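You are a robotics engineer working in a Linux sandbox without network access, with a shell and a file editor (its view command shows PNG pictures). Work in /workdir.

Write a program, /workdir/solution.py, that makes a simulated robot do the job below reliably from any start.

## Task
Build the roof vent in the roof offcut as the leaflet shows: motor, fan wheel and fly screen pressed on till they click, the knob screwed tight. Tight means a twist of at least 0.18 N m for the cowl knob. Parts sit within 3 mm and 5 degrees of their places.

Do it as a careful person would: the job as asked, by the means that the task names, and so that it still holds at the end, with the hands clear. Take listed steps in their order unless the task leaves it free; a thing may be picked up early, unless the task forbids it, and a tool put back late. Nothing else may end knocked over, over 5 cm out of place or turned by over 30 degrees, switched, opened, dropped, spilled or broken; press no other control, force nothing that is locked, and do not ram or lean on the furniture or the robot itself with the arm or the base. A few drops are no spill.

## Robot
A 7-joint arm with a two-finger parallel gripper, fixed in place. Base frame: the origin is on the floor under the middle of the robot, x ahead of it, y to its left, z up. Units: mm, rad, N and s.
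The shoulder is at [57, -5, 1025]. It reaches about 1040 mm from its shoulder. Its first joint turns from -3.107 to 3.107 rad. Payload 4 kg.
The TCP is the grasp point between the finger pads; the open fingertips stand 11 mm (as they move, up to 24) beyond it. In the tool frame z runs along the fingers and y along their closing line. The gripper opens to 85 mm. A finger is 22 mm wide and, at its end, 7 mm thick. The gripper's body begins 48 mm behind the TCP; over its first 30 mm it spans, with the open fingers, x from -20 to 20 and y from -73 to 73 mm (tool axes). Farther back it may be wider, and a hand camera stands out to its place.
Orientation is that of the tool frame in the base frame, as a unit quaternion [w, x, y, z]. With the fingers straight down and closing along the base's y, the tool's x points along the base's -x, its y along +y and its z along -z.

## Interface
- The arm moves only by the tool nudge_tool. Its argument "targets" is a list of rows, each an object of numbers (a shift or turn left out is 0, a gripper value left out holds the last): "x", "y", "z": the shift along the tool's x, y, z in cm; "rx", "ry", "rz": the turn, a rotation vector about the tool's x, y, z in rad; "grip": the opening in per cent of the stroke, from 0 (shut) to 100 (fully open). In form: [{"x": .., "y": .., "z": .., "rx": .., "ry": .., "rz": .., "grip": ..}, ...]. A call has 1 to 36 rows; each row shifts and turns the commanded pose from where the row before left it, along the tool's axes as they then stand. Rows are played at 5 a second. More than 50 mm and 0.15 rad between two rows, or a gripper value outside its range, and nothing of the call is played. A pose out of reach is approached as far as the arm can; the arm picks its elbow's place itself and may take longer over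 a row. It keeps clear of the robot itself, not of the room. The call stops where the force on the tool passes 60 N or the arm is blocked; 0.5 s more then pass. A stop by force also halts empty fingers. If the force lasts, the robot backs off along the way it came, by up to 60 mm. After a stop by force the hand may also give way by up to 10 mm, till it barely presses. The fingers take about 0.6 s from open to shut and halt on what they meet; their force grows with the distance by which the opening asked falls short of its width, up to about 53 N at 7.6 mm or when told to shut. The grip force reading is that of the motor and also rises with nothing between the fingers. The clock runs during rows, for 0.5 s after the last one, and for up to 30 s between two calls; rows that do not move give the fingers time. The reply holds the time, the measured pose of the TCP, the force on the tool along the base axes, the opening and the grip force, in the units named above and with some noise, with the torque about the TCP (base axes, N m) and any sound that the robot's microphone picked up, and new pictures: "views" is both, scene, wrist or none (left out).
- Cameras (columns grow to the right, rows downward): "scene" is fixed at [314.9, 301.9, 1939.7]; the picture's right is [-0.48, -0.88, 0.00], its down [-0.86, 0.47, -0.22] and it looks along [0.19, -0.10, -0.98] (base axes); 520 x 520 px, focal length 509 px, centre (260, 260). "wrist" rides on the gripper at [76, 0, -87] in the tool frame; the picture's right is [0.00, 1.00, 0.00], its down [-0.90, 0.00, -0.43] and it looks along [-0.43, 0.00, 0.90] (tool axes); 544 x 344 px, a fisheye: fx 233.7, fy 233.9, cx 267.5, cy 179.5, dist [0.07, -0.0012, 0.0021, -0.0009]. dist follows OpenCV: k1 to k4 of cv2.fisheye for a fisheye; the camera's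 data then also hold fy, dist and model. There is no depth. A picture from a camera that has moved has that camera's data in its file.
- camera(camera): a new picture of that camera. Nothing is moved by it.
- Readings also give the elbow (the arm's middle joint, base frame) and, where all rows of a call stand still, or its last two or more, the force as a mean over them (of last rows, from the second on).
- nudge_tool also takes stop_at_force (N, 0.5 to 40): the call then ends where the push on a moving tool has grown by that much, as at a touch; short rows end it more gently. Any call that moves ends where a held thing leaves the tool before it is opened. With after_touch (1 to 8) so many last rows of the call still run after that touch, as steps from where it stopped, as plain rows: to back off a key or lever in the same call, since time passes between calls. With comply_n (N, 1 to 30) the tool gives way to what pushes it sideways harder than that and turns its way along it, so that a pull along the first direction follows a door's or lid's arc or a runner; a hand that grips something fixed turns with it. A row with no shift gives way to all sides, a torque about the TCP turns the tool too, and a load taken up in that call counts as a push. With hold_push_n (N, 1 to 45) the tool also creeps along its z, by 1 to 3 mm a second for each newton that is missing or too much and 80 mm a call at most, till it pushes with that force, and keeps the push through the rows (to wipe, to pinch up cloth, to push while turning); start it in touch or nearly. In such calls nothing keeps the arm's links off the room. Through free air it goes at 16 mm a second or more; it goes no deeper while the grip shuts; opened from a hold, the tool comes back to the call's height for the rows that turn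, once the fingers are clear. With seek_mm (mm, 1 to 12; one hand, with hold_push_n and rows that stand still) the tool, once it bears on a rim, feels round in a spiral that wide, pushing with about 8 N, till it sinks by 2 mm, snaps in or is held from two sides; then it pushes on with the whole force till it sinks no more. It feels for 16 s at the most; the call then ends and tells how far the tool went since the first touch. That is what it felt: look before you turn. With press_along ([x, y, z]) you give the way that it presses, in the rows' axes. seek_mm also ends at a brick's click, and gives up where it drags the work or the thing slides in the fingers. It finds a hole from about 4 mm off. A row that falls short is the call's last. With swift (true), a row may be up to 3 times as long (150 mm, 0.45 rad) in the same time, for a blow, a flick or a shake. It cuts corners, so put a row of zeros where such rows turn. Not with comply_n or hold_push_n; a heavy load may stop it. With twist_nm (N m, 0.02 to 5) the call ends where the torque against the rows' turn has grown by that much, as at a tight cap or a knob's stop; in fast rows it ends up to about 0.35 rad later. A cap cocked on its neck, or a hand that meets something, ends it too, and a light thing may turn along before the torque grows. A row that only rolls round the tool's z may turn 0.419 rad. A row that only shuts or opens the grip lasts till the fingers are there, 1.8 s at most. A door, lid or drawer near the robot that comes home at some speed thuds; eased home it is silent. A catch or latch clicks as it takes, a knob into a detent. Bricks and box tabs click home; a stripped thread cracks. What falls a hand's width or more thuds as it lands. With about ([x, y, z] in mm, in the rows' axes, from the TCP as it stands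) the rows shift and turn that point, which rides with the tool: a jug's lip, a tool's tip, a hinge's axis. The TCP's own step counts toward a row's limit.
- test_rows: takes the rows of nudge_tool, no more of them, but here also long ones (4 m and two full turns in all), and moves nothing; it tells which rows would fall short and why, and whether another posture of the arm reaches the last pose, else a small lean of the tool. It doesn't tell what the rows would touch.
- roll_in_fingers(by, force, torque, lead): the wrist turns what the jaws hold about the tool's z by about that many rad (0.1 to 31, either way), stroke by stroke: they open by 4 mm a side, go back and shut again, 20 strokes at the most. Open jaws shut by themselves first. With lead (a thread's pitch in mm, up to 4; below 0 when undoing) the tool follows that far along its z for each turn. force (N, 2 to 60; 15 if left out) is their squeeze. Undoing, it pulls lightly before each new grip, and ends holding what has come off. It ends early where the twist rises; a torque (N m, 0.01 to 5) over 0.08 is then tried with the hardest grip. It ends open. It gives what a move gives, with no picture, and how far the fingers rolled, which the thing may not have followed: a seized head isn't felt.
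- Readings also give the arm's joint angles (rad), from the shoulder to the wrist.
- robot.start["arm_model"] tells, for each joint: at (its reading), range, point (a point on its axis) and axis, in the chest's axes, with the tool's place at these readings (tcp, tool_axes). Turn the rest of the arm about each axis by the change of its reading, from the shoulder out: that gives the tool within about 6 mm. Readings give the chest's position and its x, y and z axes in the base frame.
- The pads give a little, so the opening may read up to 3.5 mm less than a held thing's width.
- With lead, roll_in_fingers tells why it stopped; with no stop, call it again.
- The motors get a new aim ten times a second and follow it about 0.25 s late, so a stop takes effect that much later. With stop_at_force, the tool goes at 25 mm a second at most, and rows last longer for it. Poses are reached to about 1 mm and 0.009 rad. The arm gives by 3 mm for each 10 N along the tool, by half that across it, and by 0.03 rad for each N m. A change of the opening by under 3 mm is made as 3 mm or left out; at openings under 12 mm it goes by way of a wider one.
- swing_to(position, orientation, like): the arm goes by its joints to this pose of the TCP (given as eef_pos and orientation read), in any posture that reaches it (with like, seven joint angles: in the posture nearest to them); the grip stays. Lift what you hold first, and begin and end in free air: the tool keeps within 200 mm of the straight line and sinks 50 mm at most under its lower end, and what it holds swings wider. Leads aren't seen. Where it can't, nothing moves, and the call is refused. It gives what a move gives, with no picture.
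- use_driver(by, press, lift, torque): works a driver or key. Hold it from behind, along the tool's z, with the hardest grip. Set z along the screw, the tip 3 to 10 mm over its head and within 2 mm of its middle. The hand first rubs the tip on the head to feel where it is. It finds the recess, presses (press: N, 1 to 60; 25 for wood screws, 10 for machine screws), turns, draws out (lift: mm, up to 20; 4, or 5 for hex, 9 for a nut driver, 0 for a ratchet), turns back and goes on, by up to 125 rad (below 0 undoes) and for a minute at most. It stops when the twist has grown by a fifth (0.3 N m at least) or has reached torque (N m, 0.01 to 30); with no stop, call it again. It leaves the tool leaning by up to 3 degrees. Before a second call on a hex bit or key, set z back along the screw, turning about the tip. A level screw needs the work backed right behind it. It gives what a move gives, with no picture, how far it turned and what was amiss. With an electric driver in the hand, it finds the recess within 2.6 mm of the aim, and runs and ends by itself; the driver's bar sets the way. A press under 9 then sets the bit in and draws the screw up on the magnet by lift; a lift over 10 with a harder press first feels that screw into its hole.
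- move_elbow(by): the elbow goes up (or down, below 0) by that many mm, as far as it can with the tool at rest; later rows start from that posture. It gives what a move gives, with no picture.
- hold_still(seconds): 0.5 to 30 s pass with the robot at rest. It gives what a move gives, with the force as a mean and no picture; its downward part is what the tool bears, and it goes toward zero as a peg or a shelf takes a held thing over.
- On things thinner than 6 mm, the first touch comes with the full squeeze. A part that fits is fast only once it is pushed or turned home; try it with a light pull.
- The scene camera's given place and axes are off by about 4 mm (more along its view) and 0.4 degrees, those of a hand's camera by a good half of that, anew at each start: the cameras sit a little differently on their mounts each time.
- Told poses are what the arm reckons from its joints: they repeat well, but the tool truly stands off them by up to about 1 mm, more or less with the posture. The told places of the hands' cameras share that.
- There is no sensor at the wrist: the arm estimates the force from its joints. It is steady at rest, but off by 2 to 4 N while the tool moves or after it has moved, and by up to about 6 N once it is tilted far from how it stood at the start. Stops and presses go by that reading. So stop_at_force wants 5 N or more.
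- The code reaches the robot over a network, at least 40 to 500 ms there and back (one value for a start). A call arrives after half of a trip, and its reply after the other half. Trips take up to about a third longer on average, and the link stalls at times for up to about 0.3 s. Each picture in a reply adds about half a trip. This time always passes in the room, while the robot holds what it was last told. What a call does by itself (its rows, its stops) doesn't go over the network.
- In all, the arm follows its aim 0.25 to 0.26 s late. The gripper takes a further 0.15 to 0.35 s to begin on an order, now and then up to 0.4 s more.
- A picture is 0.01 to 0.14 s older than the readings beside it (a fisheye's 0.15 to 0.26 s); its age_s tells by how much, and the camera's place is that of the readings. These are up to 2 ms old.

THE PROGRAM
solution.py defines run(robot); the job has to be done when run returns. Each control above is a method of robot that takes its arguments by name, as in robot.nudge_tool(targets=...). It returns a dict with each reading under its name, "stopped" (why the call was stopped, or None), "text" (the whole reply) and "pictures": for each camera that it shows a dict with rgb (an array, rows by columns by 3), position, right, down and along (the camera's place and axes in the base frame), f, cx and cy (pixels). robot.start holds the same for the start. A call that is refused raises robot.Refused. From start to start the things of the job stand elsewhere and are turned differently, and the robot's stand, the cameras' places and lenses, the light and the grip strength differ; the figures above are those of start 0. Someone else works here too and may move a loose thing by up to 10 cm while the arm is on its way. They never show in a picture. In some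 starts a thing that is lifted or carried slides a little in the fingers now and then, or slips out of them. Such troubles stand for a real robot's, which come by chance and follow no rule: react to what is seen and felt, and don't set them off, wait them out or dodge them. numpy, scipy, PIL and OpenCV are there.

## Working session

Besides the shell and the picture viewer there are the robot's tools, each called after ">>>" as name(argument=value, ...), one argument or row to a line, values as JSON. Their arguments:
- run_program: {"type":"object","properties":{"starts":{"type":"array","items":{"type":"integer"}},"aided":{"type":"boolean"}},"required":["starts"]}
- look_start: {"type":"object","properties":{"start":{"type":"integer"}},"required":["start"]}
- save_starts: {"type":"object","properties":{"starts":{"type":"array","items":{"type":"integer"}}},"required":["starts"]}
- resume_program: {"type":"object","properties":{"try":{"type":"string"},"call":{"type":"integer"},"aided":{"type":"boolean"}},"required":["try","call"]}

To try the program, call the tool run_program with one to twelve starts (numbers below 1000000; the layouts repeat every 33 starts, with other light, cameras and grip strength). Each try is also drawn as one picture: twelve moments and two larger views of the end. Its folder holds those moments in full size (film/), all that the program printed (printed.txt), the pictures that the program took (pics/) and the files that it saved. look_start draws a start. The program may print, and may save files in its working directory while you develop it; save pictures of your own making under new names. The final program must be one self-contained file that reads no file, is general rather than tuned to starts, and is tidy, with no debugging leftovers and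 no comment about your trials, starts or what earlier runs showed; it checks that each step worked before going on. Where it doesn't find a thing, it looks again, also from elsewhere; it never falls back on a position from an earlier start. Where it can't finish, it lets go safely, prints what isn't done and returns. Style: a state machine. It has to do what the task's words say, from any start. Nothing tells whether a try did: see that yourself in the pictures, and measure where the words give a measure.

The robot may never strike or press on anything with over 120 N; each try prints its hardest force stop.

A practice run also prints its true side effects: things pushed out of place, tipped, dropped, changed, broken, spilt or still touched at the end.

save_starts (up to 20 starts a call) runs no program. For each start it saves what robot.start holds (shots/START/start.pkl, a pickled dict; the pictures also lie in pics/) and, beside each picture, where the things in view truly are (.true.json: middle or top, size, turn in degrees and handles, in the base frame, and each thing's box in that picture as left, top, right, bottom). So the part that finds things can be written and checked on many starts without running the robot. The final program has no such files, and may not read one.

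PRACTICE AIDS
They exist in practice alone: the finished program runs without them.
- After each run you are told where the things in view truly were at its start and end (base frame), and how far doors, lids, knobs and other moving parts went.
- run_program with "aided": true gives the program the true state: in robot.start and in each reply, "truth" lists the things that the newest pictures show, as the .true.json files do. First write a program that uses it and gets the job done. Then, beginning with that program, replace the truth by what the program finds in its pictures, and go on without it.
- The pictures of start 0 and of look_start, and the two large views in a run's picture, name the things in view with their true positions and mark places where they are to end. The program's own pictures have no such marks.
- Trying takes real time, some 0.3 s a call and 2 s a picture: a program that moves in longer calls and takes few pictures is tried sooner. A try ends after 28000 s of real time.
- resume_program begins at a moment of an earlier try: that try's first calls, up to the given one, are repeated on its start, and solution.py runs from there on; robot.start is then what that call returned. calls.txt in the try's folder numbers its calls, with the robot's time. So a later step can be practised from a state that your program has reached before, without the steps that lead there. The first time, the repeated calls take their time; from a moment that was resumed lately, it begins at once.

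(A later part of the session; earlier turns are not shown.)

```bash
cd /workdir; cat src/f_job.py
```

```text
# ---------------------------------------------------------------- the job

State = enum.Enum('State', 'UNWIND SURVEY CALIBRATE NEXT_PART SEARCH APPROACH REACH GRASP CARRY ALIGN SET_DOWN PRESS SCREW '
                           'TIGHTEN INSPECT PUT_ASIDE SLIPPED RECOVER FINISH GIVE_UP DONE')
TRIES_PER_PART = 14
KNOB_TORQUE = 0.32              # N m; the task asks for at least 0.18, and the reading is coarse
KNOB_TURN = 6 * 2 * math.pi     # from the thread's start to the cowl
STROKE = 5.2


class Job:
    """The state machine. Each state is the method of its name, and gives the next state."""

    def __init__(self, robot):
        self.robot = robot
        self.planner = Planner(robot.start)
        self.arm = Arm(robot, self.planner)
        self.things = self.planner.things
        self.todo, self.part = list(PARTS), None
        self.tries, self.trouble = 0, 'no progress'
        self.spots = []             # places on the bench where a part can be put down in between
        self.centre = np.eye(4)     # the vent's axis in the offcut's frame
        self.grasp_plan = self.target = None
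        self.clicks_before, self.turned, self.tight = 0, 0.0, False

    def run(self):
        state = State.UNWIND
        while state is not State.DONE:
            try:
                state = getattr(self, state.name.lower())()
            except Dropped:
                state = self.again(State.SLIPPED, 'it slipped out of the fingers')
            except (Blocked, self.robot.Refused) as error:
                state = State.DONE if state is State.GIVE_UP else self.again(State.RECOVER, str(error))
        names = ', '.join(part.shape.name for part in self.todo)
        print(f'Not done ({self.trouble}): {names}.' if self.todo else 'The vent is built.')

    def again(self, state, trouble):
        """Counts a setback, and goes on with `state` while there are tries left."""
        self.tries, self.trouble = self.tries + 1, trouble
        print(f'{self.part.shape.name if self.part else "setting up"}: {trouble}')
        return state if self.tries < TRIES_PER_PART else State.GIVE_UP

    # -- where things are

    @property
    def offcut(self):
        return self.things[OFFCUT.name][1]

    def seat(self, height):
        """The pose on the vent's axis at a height over the bench."""
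        return self.offcut @ self.centre @ frame(Z * height)

    def put(self, shape, pose):
        self.things[shape.name] = shape, pose

    def loose_shapes(self):
        return [shape for part in self.todo for shape in (part.shape, part.on_side) if shape]

    def stack_top(self):
        built = [part for part in PARTS if part not in self.todo]
        return max([OFFCUT_TOP] + [part.home + part.shape.skin[:, 2].max() for part in built])

    def lookout(self, azimuth):
        """A high pose near the robot from which the hand camera sees the bench."""
        return frame(self.planner.shoulder + heading(azimuth) * 550 + Z * 135, tool_turn(azimuth, 0.5))

    def find_offcut(self, view):
        levels = self.planner.shoulder[2] - np.arange(55, 340, 40)
        _, pose = max((colour_peaks(view, OFFCUT, level, 1)[0] for level in levels), key=lambda peak: peak[0])
        pose = sight(view, OFFCUT, pose, 8, 0.1, 30).pose
        found = fit([view], OFFCUT, pose, (10, 10, 30, 0, 0, 0.1))
        if found.support > 0.8 and found.count > 60 and colour_fit(view, OFFCUT, found.pose) > 0.45:
            away = heading(self.planner.azimuth(found.pose)) @ found.pose[:3, 0] > 0
            self.put(OFFCUT, found.pose @ upright(0, 0, 0, 0 if away else math.pi))
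            self.planner.level = found.pose[2, 3]

    def find_leaflet(self, view):
        for _, pose in colour_peaks(view, LEAFLET, self.planner.level):
            found = sight(view, LEAFLET, pose, 16, 0.1, 5)
            if found.support > 0.55 and found.count > 30 and apart(found.pose, self.offcut) < 400:
                self.put(LEAFLET, found.pose)
                return

    def candidates(self, view, shape):
        """The likely places of a loose part in a picture, as (score, shape, pose)."""
        found = []
        for score, pose in colour_peaks(view, shape, self.planner.level):
            if score > 0.2 and self.planner.distance(pose) < 990:
                seen = sight(view, shape, pose, 6, 0.3 if shape.period < math.pi else None)
                found.append((score * (0.4 + 0.6 * seen.support), shape, seen.pose))
        return found

    def find_parts(self, views, shapes):
        """Gives each part its best place in the pictures that no likelier thing has taken; tells the scores."""
        found = sorted((entry for view in views for shape in shapes for entry in self.candidates(view, shape)),
                       key=lambda entry: -entry[0])
        names, scores = {shape.name for shape in shapes}, {}
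        for score, shape, pose in found:
            taken = [name for name in self.things if name not in names or name in scores]
            middle = apply(pose @ inverse(shape.rest), Z * 5)
            if shape.name not in scores and not any(
                    math.dist(middle[:2], self.things[name][1][:2, 3]) < 0.8 * self.things[name][0].skin[:, 0].max() + 10
                    for name in taken if name != LEAFLET.name):
                scores[shape.name] = score
                self.put(shape, pose)
        return scores

    def register(self, view):
        """Takes the offcut's place from this picture, so that the arm's small pose errors drop out."""
        view.cover += [(part.shape, self.things[part.shape.name][1]) for part in PARTS if part not in self.todo]
        found = fit([view], OFFCUT, self.offcut, (1, 1, 0, 0, 0, 0.006), widths=(4, 3, 2, 1.5))
        if found.support > 0.6 and found.count > 15:
            self.put(OFFCUT, found.pose)

    # -- states

    def unwind(self):
        """Brings the arm into its working posture, high over the bench's edge and with the elbow up."""
        arm, azimuth = self.arm, self.planner.azimuth(self.arm.pose)
        arm.grip(85)
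        arm.rise(self.lookout(azimuth)[2, 3] - arm.pose[2, 3], 40)
        for side in (0.0, -0.3, 0.3, -0.6):
            with contextlib.suppress(self.robot.Refused):
                arm.swing(self.lookout(azimuth + side))
                break
        return State.SURVEY

    def survey(self):
        """Finds the offcut, the leaflet and the parts, with the arm in one place after another."""
        scene = View(self.robot.start['pictures']['scene'])
        middle = scene.eye + scene.camera[:3, 2] * (scene.eye[2] - self.planner.shoulder[2] + 150) / -scene.camera[2, 2]
        ahead = self.planner.azimuth(frame(middle))
        first = math.copysign(0.8, self.planner.azimuth(self.arm.pose) - ahead)
        views = [scene]
        for side in (first, 0.0, -first, -1.6 * first, 1.6 * first):
            self.arm.travel(self.lookout(ahead + side))
            views += [self.arm.look('scene'), self.arm.look()]
            for view in views[-2:] + views[:1]:
                if OFFCUT.name not in self.things:
                    self.find_offcut(view)
                if OFFCUT.name in self.things and LEAFLET.name not in self.things:
                    self.find_leaflet(view)
            if LEAFLET.name in self.things:
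                scores = self.find_parts(views, [part.on_side or part.shape for part in PARTS])
                if sum(score > 0.5 for score in scores.values()) == len(PARTS):
                    break
        if LEAFLET.name not in self.things:
            self.trouble = 'the offcut and the leaflet were not both found'
            return State.GIVE_UP
        return State.CALIBRATE

    def calibrate(self):
        """Measures the offcut and the hand camera's mount from turned views, and the height by a touch."""
        arm, views = self.arm, []
        azimuth = self.planner.azimuth(self.offcut)
        for twist, height in ((-1.7, 170), (-0.5, 130), (0.6, 170), (1.8, 130)):
            arm.travel(self.planner.within_reach(frame(apply(self.offcut, Z * height), tool_turn(azimuth + twist))))
            views.append(arm.look())
            if len(views) == 1:
                self.put(OFFCUT, sight(views[0], OFFCUT, self.offcut, 20, 0.06, 15).pose)
        mount_spread = (2.5, 2.5, 2.5, 0.005, 0.005, 0.005)
        found = fit(views, OFFCUT, self.offcut, (10, 10, 10, 0, 0, 0.05), None, mount_spread, (7, 5, 4, 3, 2, 1.5))
        if found.support < 0.75:
            del self.things[OFFCUT.name]
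            return self.again(State.SURVEY, 'the offcut was not seen well')
        tips = apply(found.pose, (-78, 0, OFFCUT_TOP))
        above = frame(tips + Z * (fingertip(0) + 9), tool_turn(azimuth))
        arm.travel(shifted(above, Z * 15))
        arm.grip(0)
        arm.go(above, step=10)
        error = arm.touch_height(18) - tips[2]
        arm.rise(25)
        if abs(error) < 6:
            for view in views:
                view.camera = view.told
            found = fit(views, OFFCUT, shifted(found.pose, Z * error), (10, 10, 0.1, 0, 0, 0.05), None, mount_spread)
        arm.mount = inverse(views[0].told) @ views[0].camera
        for shape, pose in list(self.things.values()):
            self.put(shape, shifted(pose, Z * (found.pose[2, 3] - self.planner.level)))
        self.put(OFFCUT, found.pose)
        self.planner.level = found.pose[2, 3]
        corners = [self.things[shape.name][1][:2, 3] for shape in (SEAL, BODY, OFFCUT) if shape.name in self.things]
        self.spots = [np.average(corners, 0, weights) for weights in itertools.product((3, 1, 0), repeat=len(corners))
                      if sum(weights)]
        return State.NEXT_PART

    def next_part(self):
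        if not self.todo:
            return State.FINISH
        self.part, self.tries, self.clicks_before = self.todo[0], 0, self.arm.clicks
        return State.APPROACH if self.part.shape.name in self.things else State.SEARCH

    def search(self):
        """Looks for the part anew, from high up and from several sides."""
        name = self.part.shape.name
        azimuth = self.planner.azimuth(self.things.pop(name)[1] if name in self.things else self.offcut)
        shapes = [shape for shape in self.loose_shapes() if shape.name == name]
        self.arm.grip(85)
        views = []
        for side in (0.0, -0.7, 0.7):
            self.arm.travel(self.lookout(azimuth + side))
            views += [self.arm.look(), self.arm.look('scene')]
            score = self.find_parts(views, shapes).get(name, 0)
            if score > 0.5:
                break
        return State.APPROACH if score > 0.3 else self.again(State.SEARCH, 'it was not found')

    def free_spots(self, shape, near):
        """The places on the bench with room for a part, the nearest first."""
        radius = max(np.abs(shape.skin[:, :2]).max(), 30)
        outline = np.concatenate([circle(radius * share, 8) for share in (1.0, 0.65, 0.3)])
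        return [spot for spot in sorted(self.spots, key=lambda spot: math.dist(spot, near[:2, 3]))
                if math.dist(spot, self.offcut[:2, 3]) > 100
                and not self.planner.collides(outline + (*spot, self.planner.level), 12, [shape.name])]

    def plan(self, shape, pose):
        """Chooses the grasp and where the part goes with it: to its seat, or first to a free spot."""
        part, planner = self.part, self.planner
        yaws = np.arange(0, 2 * math.pi, math.pi / 8)
        spots = [[upright(*spot, planner.level, yaw) for yaw in yaws] for spot in self.free_spots(shape, pose)]

        def ways():
            if shape is part.shape:
                seats = [self.seat(part.loose) @ upright(0, 0, 0, yaw) for yaw in yaws[::4 if part.hold.radius else 1]]
                yield upright_grasps(part, part.hold.leans), seats, self.hover_height() - part.loose
                for standing in spots:
                    if planner.transfer(part, standing[0], upright_grasps(part, (0.0,)), seats, 25):
                        yield upright_grasps(part, np.arange(0, 1, 0.16)), standing, 25
                return
            steep = side_grasps(part, (0.6, 0.78, 0.96))
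            for standing in spots:
                yield steep, standing, 25
            for standing in spots:
                yield side_grasps(part, (0.0, 0.25, -0.25, 0.5, -0.5)), [
                    spot @ shape.rest for spot in standing
                    if planner.transfer(part, spot @ shape.rest, steep[2:], standing, 25)], 25

        return next(filter(None, (planner.transfer(part, pose, *way) for way in ways())), None)

    def hover_height(self):
        return self.stack_top() + 10

    def on_offcut(self, pose):
        return OFFCUT.holds(self.offcut, [np.r_[pose[:2, 3], self.planner.level + 20]], 0)[0] or apart(pose, self.offcut) < 80

    def view_pose(self, shape, pose, tool, above):
        """The tool's pose for a look at a part, with the fingertips that far above its top."""
        top = apply(pose, shape.skin)[:, 2].max()
        return self.planner.within_reach(shifted(tool, Z * (top + above + 24 - tool[2, 3])), self.planner.easy_span + 8)

    def approach(self):
        """Goes over the part, finds it exactly and plans how to take it."""
        shape, pose = self.things[self.part.shape.name]
        middle = (pose @ inverse(shape.rest))[:3, 3]
        self.arm.grip(self.part.hold.opening)
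        self.arm.travel(self.view_pose(shape, pose, frame(middle, tool_turn(self.planner.azimuth(pose))), 55))
        view = self.arm.look()
        found = sight(view, shape, pose, 16)
        if found.support < 0.55 or colour_fit(view, shape, found.pose) < 0.3:
            shapes = [other for other in self.loose_shapes() if other.name == shape.name]
            seen = self.find_parts([view], shapes).get(shape.name, 0) > 0.45
            return self.again(State.APPROACH if seen else State.SEARCH, 'it is not where it was')
        self.put(shape, found.pose)
        if not self.on_offcut(found.pose):
            self.spots.append((found.pose @ inverse(shape.rest))[:2, 3])
        plan = self.plan(shape, found.pose)
        if plan is None:
            return self.again(State.SEARCH, 'no grasp has room and is in reach')
        self.grasp_plan, self.target = plan
        return State.REACH

    def still_there(self):
        """Looks at the part from close by and updates its pose; tells whether it is where it was."""
        shape, pose = self.things[self.part.shape.name]
        found = sight(self.arm.look(), shape, pose, 4, 0.05)
        if found.support < (0.33 if shape.radius < 50 else 0.6) or apart(found.pose, pose) > 4:
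            return False
        self.put(shape, found.pose)
        return True

    def grasp_tool(self):
        return self.things[self.part.shape.name][1] @ self.grasp_plan

    def reach(self):
        """Takes the open fingers down round the part."""
        arm = self.arm
        arm.travel(self.view_pose(*self.things[self.part.shape.name], self.grasp_tool(), 10))
        if not self.still_there():
            return self.again(State.APPROACH, 'it has been moved')
        tool = self.grasp_tool()
        arm.go(frame(np.r_[tool[:2, 3], min(arm.pose[2, 3] - 3, tool[2, 3] + 45)], tool[:3, :3]), step=10)
        if arm.feel(shifted(tool, Z * 1.5), 9, 5) and arm.pose[2, 3] > tool[2, 3] + 4:
            return self.again(State.RECOVER, 'the fingers met something')
        return State.GRASP if self.still_there() else self.again(State.RECOVER, 'it has been moved')

    def grasp(self):
        """Grips the part and lifts it a little."""
        arm = self.arm
        arm.settle(self.grasp_tool())
        arm.grip(0)
        if abs(arm.gap - self.part.hold.width) > 4:
            return self.again(State.RECOVER, 'the grip missed')
        arm.hold(*self.things[self.part.shape.name])
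        arm.rise(20, 7)
        return State.CARRY if self.check_hold(arm.look()) else self.again(State.PUT_ASIDE, 'it sits badly in the fingers')

    def check_hold(self, view):
        """Updates the part's pose in the fingers; tells whether it was seen there."""
        shape, in_hand = self.arm.held
        found = sight_in_hand(view, shape, self.arm.pose, self.arm.pose @ in_hand)
        if found.support > 0.45:
            self.arm.held = shape, inverse(self.arm.pose) @ found.pose
        self.put(shape, self.arm.pose @ self.arm.held[1])
        return found.support > 0.45

    def tool_for(self, pose):
        return pose @ inverse(self.arm.held[1])

    def carry_to(self, pose):
        self.arm.travel(self.planner.within_reach(self.tool_for(pose), self.planner.easy_span + 15))

    def carry(self):
        """Takes the part over its seat, or sets it on the bench as planned."""
        arm, part = self.arm, self.part
        if self.on_offcut(self.target):
            self.carry_to(shifted(self.target, Z * (self.hover_height() - part.loose)))
            return State.ALIGN
        self.carry_to(shifted(self.target, Z * 20))
        if self.check_hold(arm.look()):
            arm.go(shifted(self.tool_for(self.target), Z * 10), step=10)
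        arm.feel(shifted(self.tool_for(self.target), -Z * 6))
        self.put(arm.held[0] if tilt_of(self.target) > 1 else part.shape, self.target)
        arm.grip(part.hold.opening)
        arm.rise(40)
        return State.APPROACH

    def align(self):
        """Brings the part just over its seat, looking at both till they stay in line."""
        arm, part = self.arm, self.part
        for step in range(4):
            view = arm.look()
            if not self.check_hold(view):
                return self.again(State.PUT_ASIDE, 'it sits badly in the fingers')
            now = arm.pose @ arm.held[1]
            view.cover.append((part.shape, now))
            self.register(view)
            yaw = yaw_of(inverse(self.offcut) @ now)
            self.target = self.seat(part.clear) @ upright(0, 0, 0, yaw - wrap(yaw, QUARTER) * bool(part.hold.radius))
            goal = shifted(self.tool_for(self.target), Z * 6)
            if step and arm.error(goal) < 2.5:
                break
            arm.go(shifted(goal, Z * max(3, arm.pose[2, 3] - goal[2, 3])), goal, step=10)
        arm.go(shifted(goal, -Z * 3))
        arm.settle(shifted(goal, -Z * 3))
        return State.SET_DOWN

    def set_down(self):
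        """Lowers the part by feel till it bears, and lets go."""
        arm, part = self.arm, self.part
        shape, in_hand = arm.held

        def too_high():
            return (arm.pose @ in_hand)[2, 3] - self.planner.level - part.loose

        for force in (6, 9):
            arm.feel(shifted(self.tool_for(self.target), Z * (part.loose - part.clear - 7)), force)
            if too_high() < 3:
                break
        if too_high() >= 3:
            arm.seek()
        if too_high() >= 3:
            arm.rise(part.clear + 8 - part.loose - too_high(), 5)
            return self.again(State.ALIGN if self.tries % 3 < 2 else State.PUT_ASIDE, 'it did not go down onto its seat')
        self.put(shape, arm.pose @ in_hand)
        arm.grip(part.hold.width + 12)
        if shape is KNOB:
            self.turned = 0.0
            return State.SCREW
        arm.rise(shape.skin[:, 2].max() - part.hold.low + 8)
        return State.PRESS if part.press and arm.clicks == self.clicks_before else State.INSPECT

    def press(self):
        """Pushes the part home with the fingertips."""
        arm, (opening, height) = self.arm, self.part.press
        bearing = self.seat(self.part.loose + height)[:3, 3]
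        clear = self.part.shape.skin[:, 2].max() - height + 12
        above = frame(bearing + Z * (fingertip(opening) + clear), tool_turn(twist_and_tilt(arm.pose)[0]))
        rotation = self.planner.within_reach(above, self.planner.easy_span + 12)[:3, :3]
        lower_edge = -rotation[:, 0] * np.clip(rotation[2, 0] * 150, -11, 11)
        tool = frame(bearing - rotation[:, 2] * fingertip(opening) - lower_edge, rotation)
        arm.grip(opening)
        arm.go(shifted(tool, Z * clear), shifted(tool, Z * 7), step=10)
        arm.settle(shifted(tool, Z * 6), 1.5)
        arm.feel(shifted(tool, -Z * 8))
        if arm.pose[2, 3] - tool[2, 3] < 4 and arm.clicks == self.clicks_before:
            arm.push_till_click()
        arm.rise(clear)
        return State.INSPECT

    def take_knob(self, twist, opening):
        """Turns the open hand to that twist and grips the knob on its stud."""
        arm, hold = self.arm, self.part.hold
        arm.roll_to(twist, 0.4)
        place = self.seat(self.part.home + 3 + fingertip(hold.width))[:3, 3]
        tool = frame(place, tool_turn(twist_and_tilt(arm.pose)[0]))
        arm.settle(self.planner.within_reach(tool, self.planner.easy_span + 12), 1.3)
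        arm.grip(opening)

    def screw(self):
        """Turns the knob down its stud, stroke by stroke and with a light grip, till it bears."""
        arm, width = self.arm, self.part.hold.width
        self.take_knob(STROKE / 2, width - 3)
        before = arm.twist()
        stopped = arm.roll_to(-STROKE / 2, 0.4 if self.turned < KNOB_TURN - STROKE else 0.2, 2.0, twist_nm=0.3)
        self.turned += max(before - arm.twist(), 0.5)
        arm.grip(width + 10)
        return State.TIGHTEN if stopped or self.turned > KNOB_TURN else State.SCREW

    def tighten(self):
        """Turns the knob on a little at a time with the full grip; the twist is read as the fingers let go."""
        arm = self.arm
        for attempt in range(7):
            self.take_knob(arm.twist() if attempt else 1.0, 0)
            arm.roll_to(arm.twist() - 0.25, 0.05)
            loaded = arm.torque
            arm.grip(self.part.hold.width + 10)
            self.tight = loaded - arm.torque > KNOB_TORQUE
            if self.tight or (loaded - arm.torque < 0.1 and attempt):
                break
        if not self.tight and self.turned < KNOB_TURN + 2 * STROKE:
            return State.SCREW
        arm.rise(30)
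        return State.INSPECT

    def inspect(self):
        """Checks from above that the part sits in its place."""
        arm, part = self.arm, self.part
        shape, pose = self.things[part.shape.name]
        home = self.seat(part.home) @ upright(0, 0, 0, yaw_of(inverse(self.offcut) @ pose))
        arm.grip(60)
        arm.travel(self.view_pose(shape, home, frame(home[:3, 3], tool_turn(self.planner.azimuth(home))), 35))
        view = arm.look()
        level = sight(view, shape, home, 4, 0.1 if part.hold.radius else None)
        found = plainest(level, fit([view], shape, level.pose, (3, 3, 2, 0.05, 0.05, 0.05 * bool(shape.period))))
        self.put(shape, found.pose)
        view.cover.append((shape, found.pose))
        self.register(view)
        off = inverse(self.seat(part.home)) @ found.pose
        yaw = abs(wrap(yaw_of(off), QUARTER)) if part.hold.radius else 0
        placed = found.support > 0.45 and math.hypot(*off[:2, 3]) < (1.5 if shape is SEAL else 2.5) \
            and abs(off[2, 3]) < 3 and tilt_of(off) < 0.05 and yaw < 0.03
        if shape is KNOB and math.hypot(*off[:2, 3]) < 6 and found.support > 0.45 and not (placed and self.tight):
            self.turned = 0.0
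            return self.again(State.SCREW, 'it is not tight')
        if not placed:
            return self.again(State.APPROACH, 'it is not in its place')
        if part.press and arm.clicks == self.clicks_before:
            return self.again(State.PRESS, 'it has not clicked')
        if shape in (BODY, SCREEN):
            self.centre = self.centre @ frame(off[:3, 3] * (1, 1, 0))
        self.put(shape, home)
        self.todo.remove(part)
        return State.NEXT_PART

    def put_aside(self):
        """Sets the held part down on a free spot of the bench, however it hangs in the fingers."""
        arm = self.arm
        shape, in_hand = arm.held
        now = arm.pose @ in_hand
        spot = next(iter(self.free_spots(shape, now)), now[:2, 3])
        down = shifted(now, np.r_[spot - now[:2, 3], self.planner.level - apply(now, shape.skin)[:, 2].min()])
        self.carry_to(shifted(down, Z * 30))
        arm.feel(shifted(arm.pose, -Z * 55), 6, 4)
        self.put(shape, upright(*spot, self.planner.level, yaw_of(now @ inverse(shape.rest))) @ shape.rest)
        arm.grip(self.part.hold.opening)
        arm.rise(60)
        return State.APPROACH

    def slipped(self):
        """A part that is still caught by its tip is put aside; one that fell is looked for below the hand."""
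        arm = self.arm
        shape, in_hand = arm.held
        now = arm.pose @ in_hand
        if apart(now, self.offcut) < 10:
            arm.grip(self.part.hold.opening)
            arm.rise(40)
            return State.INSPECT
        if arm.gap > 2:
            arm.hold(shape, shifted(now, -Z * (shape.skin[:, 2].max() - self.part.hold.low - 10)))
            return State.PUT_ASIDE
        arm.held = None
        self.put(shape, upright(*now[:2, 3], self.planner.level, yaw_of(now @ inverse(shape.rest))) @ shape.rest)
        arm.rise(50)
        return State.APPROACH

    def recover(self):
        """Frees the hand after a setback."""
        arm = self.arm
        if self.part and not arm.held:
            arm.grip(self.part.hold.opening)
        arm.rise(40)
        if not self.part:
            return State.UNWIND
        return State.PUT_ASIDE if arm.held else State.APPROACH if self.part.shape.name in self.things else State.SEARCH

    def finish(self):
        self.arm.grip(85)
        self.arm.travel(self.lookout(self.planner.azimuth(self.offcut)))
        return State.DONE

    def give_up(self):
        """Lets go of what is held, on the bench, and takes the hand clear."""
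        if self.arm.held:
            with contextlib.suppress(Dropped, Blocked):
                self.put_aside()
        self.arm.grip(max(self.arm.gap, 55))
        self.arm.rise(80)
        return State.DONE


def run(robot):
    Job(robot).run()
```

View /workdir/start0/pics/000_scene.png

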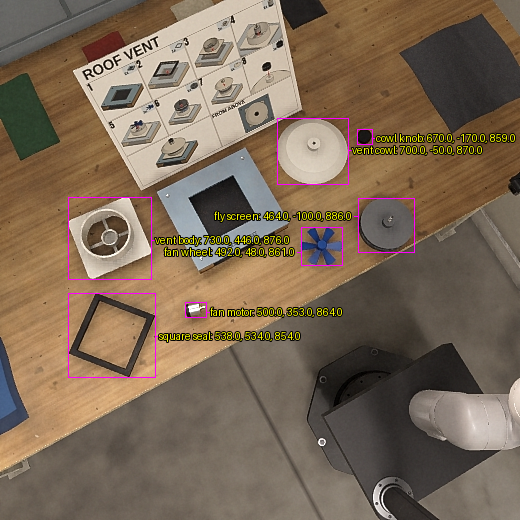

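```bash
cd /workdir; ls runs; cat dev/show.py dev/lib.py dev/log.sh dev/sum.sh dev/resume.py dev/t4.py dev/ed.py; ls runs/021_start45 | head -30
```

```text
003_start0
004_start0
005_start0
006_start0
007_start0
008_start0
009_start0
010_start0
011_start0
013_start0
014_start0
014_start3
015_start0
015_start2
015_start3
016_start3
017_start3
018_start3
019_start3
020_start3
021_start14
021_start15
021_start2
021_start26
021_start45
021_start50
"""show.py cols scale run:n[:part,part] ... : overlays of believed poses"""
exec(open('/workdir/dev/lib.py').read())
ims=[]
for a in sys.argv[3:]:
    run,n,*r=a.split(':'); d=load(f'/workdir/runs/{run}/v{int(n):03d}.pkl'); v=d['view']
    names=[k for k in d['things'] if r and any(x in k for x in r[0].split(','))]
    items=[(MOTOR_ON_SIDE if k=='fan motor' and tilt_of(d['things'][k])>1 else SHAPES[k],d['pose']@d['held'] if k==d['part'] and d['held'] is not None else d['things'][k]) for k in names]
    ims.append(overlay(v,items,float(sys.argv[2]),text=f"{a} {d['state']} {d['part']}"))
tile(ims,int(sys.argv[1]))
import glob,pickle,json,time,sys
for _f in sorted(glob.glob('/workdir/src/[a-z]_*.py')): exec(compile(open(_f).read(),_f,'exec'),globals())
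np.set_printoptions(precision=2,suppress=True,linewidth=200)
SH=dict(seal=SEAL,body=BODY,motor=MOTOR_ON_SIDE,wheel=WHEEL,screen=SCREEN,cowl=COWL,knob=KNOB,offcut=OFFCUT,leaflet=LEAFLET)
def tdict(t):
    t=t['things'] if isinstance(t,dict) else t
    return {x['name'].split()[-1]:x for x in t or []}
def qR(q): return Rotation.from_quat([q[1],q[2],q[3],q[0]]).as_matrix()
def overlay(view,items,s=3,crop=None,text=''):
    im=cv2.resize(view.picture['rgb'][:,:,::-1],None,fx=s,fy=s,interpolation=cv2.INTER_CUBIC)
    for sh,pose in items:
        pts,px,n=view.edges(sh,pose)
        if len(px)==0: continue
        off,ok=view.nearest_edges(px,n,1.5)
        for u,o,k in zip(px,off,ok):
            cv2.circle(im,(int((u[0]+.5)*s*16-8),int((u[1]+.5)*s*16-8)),16,(0,255,0) if k and abs(o)<1 else (0,0,255),-1,cv2.LINE_AA,4)
    if crop: im=im[int(crop[1]*s):int(crop[3]*s),int(crop[0]*s):int(crop[2]*s)].copy()
    cv2.putText(im,text,(4,14),0,0.5,(0,255,255),1)
    return im
def tile(ims,cols,out='/tmp/a.png'):
    H=max(i.shape[0] for i in ims);W=max(i.shape[1] for i in ims); cols=min(cols,len(ims))
    M=np.zeros((H*((len(ims)+cols-1)//cols),W*cols,3),np.uint8)
    for k,i in enumerate(ims): M[k//cols*H:k//cols*H+i.shape[0],k%cols*W:k%cols*W+i.shape[1]]=i
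    cv2.imwrite(out,M)
SHAPES={s.name:s for s in (SEAL,BODY,MOTOR,WHEEL,SCREEN,COWL,KNOB,OFFCUT,LEAFLET)}
def load(path):
    d=pickle.load(open(path,'rb')); p=d['pic']; p['rgb']=cv2.imdecode(p['png'],1)
    d['view']=View(p,[(hand_shape(round(d['gap'])),d['pose'])],d['mount']) if p.get('model')=='fisheye' else View(p)
    return d
def crop_at(view,pt,half):
    u,v=view.project(np.asarray(pt,float)); u=np.clip(u,half,view.width-half); v=np.clip(v,half,view.height-half); return (int(u-half),int(v-half),int(u+half),int(v+half))
#!/bin/bash
# log.sh run from-pattern lines
sed -n "/$2/,\$p" /workdir/runs/$1/printed.txt | grep -v '    cpu\|picture v' | sed "s/stopped in row \([0-9]*\): the force on the tool changed.*/TOUCH \1/; s/'mean force: [^']*',\? \?//; s/\[\]$//; s/^ *//" | cut -c1-${4:-200} | head -${3:-60}
#!/bin/bash
# sum.sh RUNPREFIX
for d in /workdir/runs/$1*; do echo "#### $(basename $d)"; awk '/^== /{st=$0} /^    mount/{print} /^[a-zA-Z]/{print "   " st " -> " $0} /REFUSED|force on the tool passed|left the tool|blocked|heard: [^s]/{print "   " st " :: " substr($0,7,330)}' $d/printed.txt | cut -c1-${2:-330}; done
"""resume.py RUN CALL [extra.py] : builds solution.py to go on from the state entered after that call"""
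import sys,glob,pickle,subprocess
run,call=sys.argv[1],int(sys.argv[2])
fs=sorted(glob.glob(f'/workdir/runs/{run}/s{call:04d}_*.pkl'),key=lambda f:'next_part' not in f); print(fs)
snap=pickle.load(open(fs[0],'rb'))
st=pickle.load(open('/workdir/shots/0/start.pkl','rb')) if False else None
s0=pickle.load(open('/workdir/shots/0/start.pkl','rb'))
start={'arm_model':{k:(v.tolist() if hasattr(v,'tolist') else v) for k,v in s0['arm_model'].items()}}
open('/tmp/res.py','w').write(f'''
inf = math.inf
_SNAP = {snap!r}
_START = {start!r}
def _run(robot):
    _resume(robot, _SNAP, _START).run()
'''+(open(sys.argv[3]).read() if len(sys.argv)>3 else ''))
subprocess.run(['/workdir/dev/build.sh','/tmp/res.py'])
exec(open('/workdir/dev/lib.py').read())
from scipy.optimize import least_squares
for run in sys.argv[1:]:
    ds=[]
    for f in sorted(glob.glob(f'runs/{run}/v*.pkl'))[:14]:
        d=pickle.load(open(f,'rb'))
        if d['state']=='calibrate': ds.append(load(f))
        last=d
        if len(ds)==4 and d['state']!='calibrate': break
    T0=last['things']['roof offcut']; M0=last['mount']
    lens0=dict(ds[0]['view'].picture)
    for mode in ('mount','mount+view','lens','lens+view'):
        sc=np.r_[10,10,.1,.05, [4]*3,[.01]*3, np.array([.02,.005,4,4,.02])*('lens' in mode), np.tile([.4,.4,.4,.001,.001,.001],4)*('view' in mode)]
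        fr=np.flatnonzero(sc)
        def setup(x):
            p=np.zeros(len(sc)); p[fr]=x*sc[fr]
            for k,d in enumerate(ds):
                v=d['view']; q=p[15+6*k:21+6*k]
                v.camera=v.told@M0@frame(p[4:7],turn(p[7:10]))@frame(q[:3],turn(q[3:]))
                v.picture.update(f=lens0['f']*(1+p[10]),fy=lens0['fy']*(1+p[10]+p[11]),cx=lens0['cx']+p[12],cy=lens0['cy']+p[13],dist=np.array(lens0['dist'])+[p[14],0,0,0])
            return T0@upright(*p[:4]),p
        x=np.zeros(len(fr))
        for w in (4,3,2,2):
            T,p=setup(x); obs=[]
            for d in ds:
                v=d['view']; pts,px,n=v.edges(OFFCUT,T); o,ok=v.nearest_edges(px,n,w); obs.append((pts[ok],(px+n*o[:,None])[ok],n[ok]))
            def res(x):
                T,p=setup(x)
                return np.r_[np.concatenate([((d['view'].project(apply(T,a))-b)*c).sum(1) for d,(a,b,c) in zip(ds,obs)])/0.3,x]
            s=least_squares(res,x,loss='cauchy',f_scale=1.5,max_nfev=15); x=s.x
        T,p=setup(x); r=s.fun[:-len(fr)]*.3; M=M0@frame(p[4:7],turn(p[7:10]))
        print(run,mode,'med %.3f rms %.3f'%(np.median(abs(r)),np.sqrt((r*r).mean())),T[:3,3],'mount',M[:3,3],turn_of(M[:3,:3])*1000,'lens',p[10:15]*[100,100,1,1,100])
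def sub(path, a, b, n=1):
    s=open(path).read(); assert s.count(a)>=1,(path,a); open(path,'w').write(s.replace(a,b,n))
def method(path, name, text, indent='    '):
    """replace a def (up to the next def/class/comment line of same or lower indent)"""
    import re
    s=open(path).read(); i=s.index(f'\n{indent}def {name}(')+1
    m=re.search(r'\n\n+(?=( {0,%d})(def |class |# --|@))'%len(indent), s[i:]); j=i+m.start() if m else len(s.rstrip('\n'))
    open(path,'w').write(s[:i]+text.strip('\n')+s[j:])
G,M,V,P,A,J=['/workdir/src/'+n for n in ('a_geometry.py','b_models.py','c_vision.py','d_planning.py','e_arm.py','f_job.py')]
calls.txt
film
film.png
pics
printed.txt
s0000_unwind.pkl
s0003_survey.pkl
s0009_calibrate.pkl
s0024_approach.pkl
s0024_next_part.pkl
s0027_reach.pkl
s0032_grasp.pkl
s0037_carry.pkl
s0038_align.pkl
s0044_set_down.pkl
s0047_inspect.pkl
s0050_approach.pkl
s0050_next_part.pkl
s0053_reach.pkl
s0058_grasp.pkl
s0063_carry.pkl
s0064_align.pkl
s0068_set_down.pkl
s0071_inspect.pkl
s0074_approach.pkl
s0074_next_part.pkl
s0077_reach.pkl
s0082_grasp.pkl
s0086_carry.pkl
s0093_approach.pkl
```

```bash
cd /workdir; python3 dev/show.py 2 1.6 021_start45:56:knob 021_start45:95:knob 021_start45:3 021_start45:4; grep -n "v056" -B6 -A8 runs/021_start45/printed.txt | cut -c1-200
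```

```text
449-    cpu 0.3
450-== next_part vent cowl t349 call 227
451-    cpu 0.0
452-== approach cowl knob t349 call 227
453-      [228] t350 nudge 1 g54  p[615.1, 149.5, 1046.3] F[-0.1, 0.0, -2.2] gap 54.0 q[0.1, 0.7, -0.4, 0.9, 0.2, 1.6, -0.1]  ['mean force: [-0.12, -0.03, -2.19]']
454-      [229] t355 nudge 19  p[656.0, -225.7, 948.7] F[-1.0, -0.1, -1.4] gap 54.0 q[-0.4, 0.9, -0.2, 0.8, 0.1, 1.5, -0.1]  ['mean force: [-0.82, -0.17, -1.0]']
455:      [230] picture v056 wrist
456-    fit cowl knob sup 0.76/62 c[ 651.4 -229.6  859.4] yaw 0.0 tilt 0.0 | true [652.0, -229.0, 859.0] yaw 62.0 tilt 0 err [-0.6 -0.6  0.4]
457-    fit cowl knob sup 0.41/64 c[706.5  36.7 859.4] yaw 0.0 tilt 0.0 | true [652.0, -229.0, 859.0] yaw 62.0 tilt 0 err [ 54.5 265.7   0.4]
458-    fit cowl knob sup 0.00/0 c[ 582.  -263.   859.4] yaw 0.0 tilt 0.0 | true [652.0, -229.0, 859.0] yaw 62.0 tilt 0 err [-70.  -34.    0.4]
459-    fit cowl knob sup 0.00/0 c[ 624.  -152.   859.4] yaw 0.0 tilt 0.0 | true [652.0, -229.0, 859.0] yaw 62.0 tilt 0 err [-28.   77.    0.4]
460-cowl knob: it is not where it was
461-    cpu 0.3
462-== search cowl knob t355 call 230
463-      [231] t357 nudge 1 g85  p[656.0, -225.6, 948.7] F[-1.1, -0.1, -1.3] gap 84.7 q[-0.4, 0.9, -0.2, 0.8, 0.1, 1.5, -0.1]  ['mean force: [-1.06, -0.11, -1.36]']
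```

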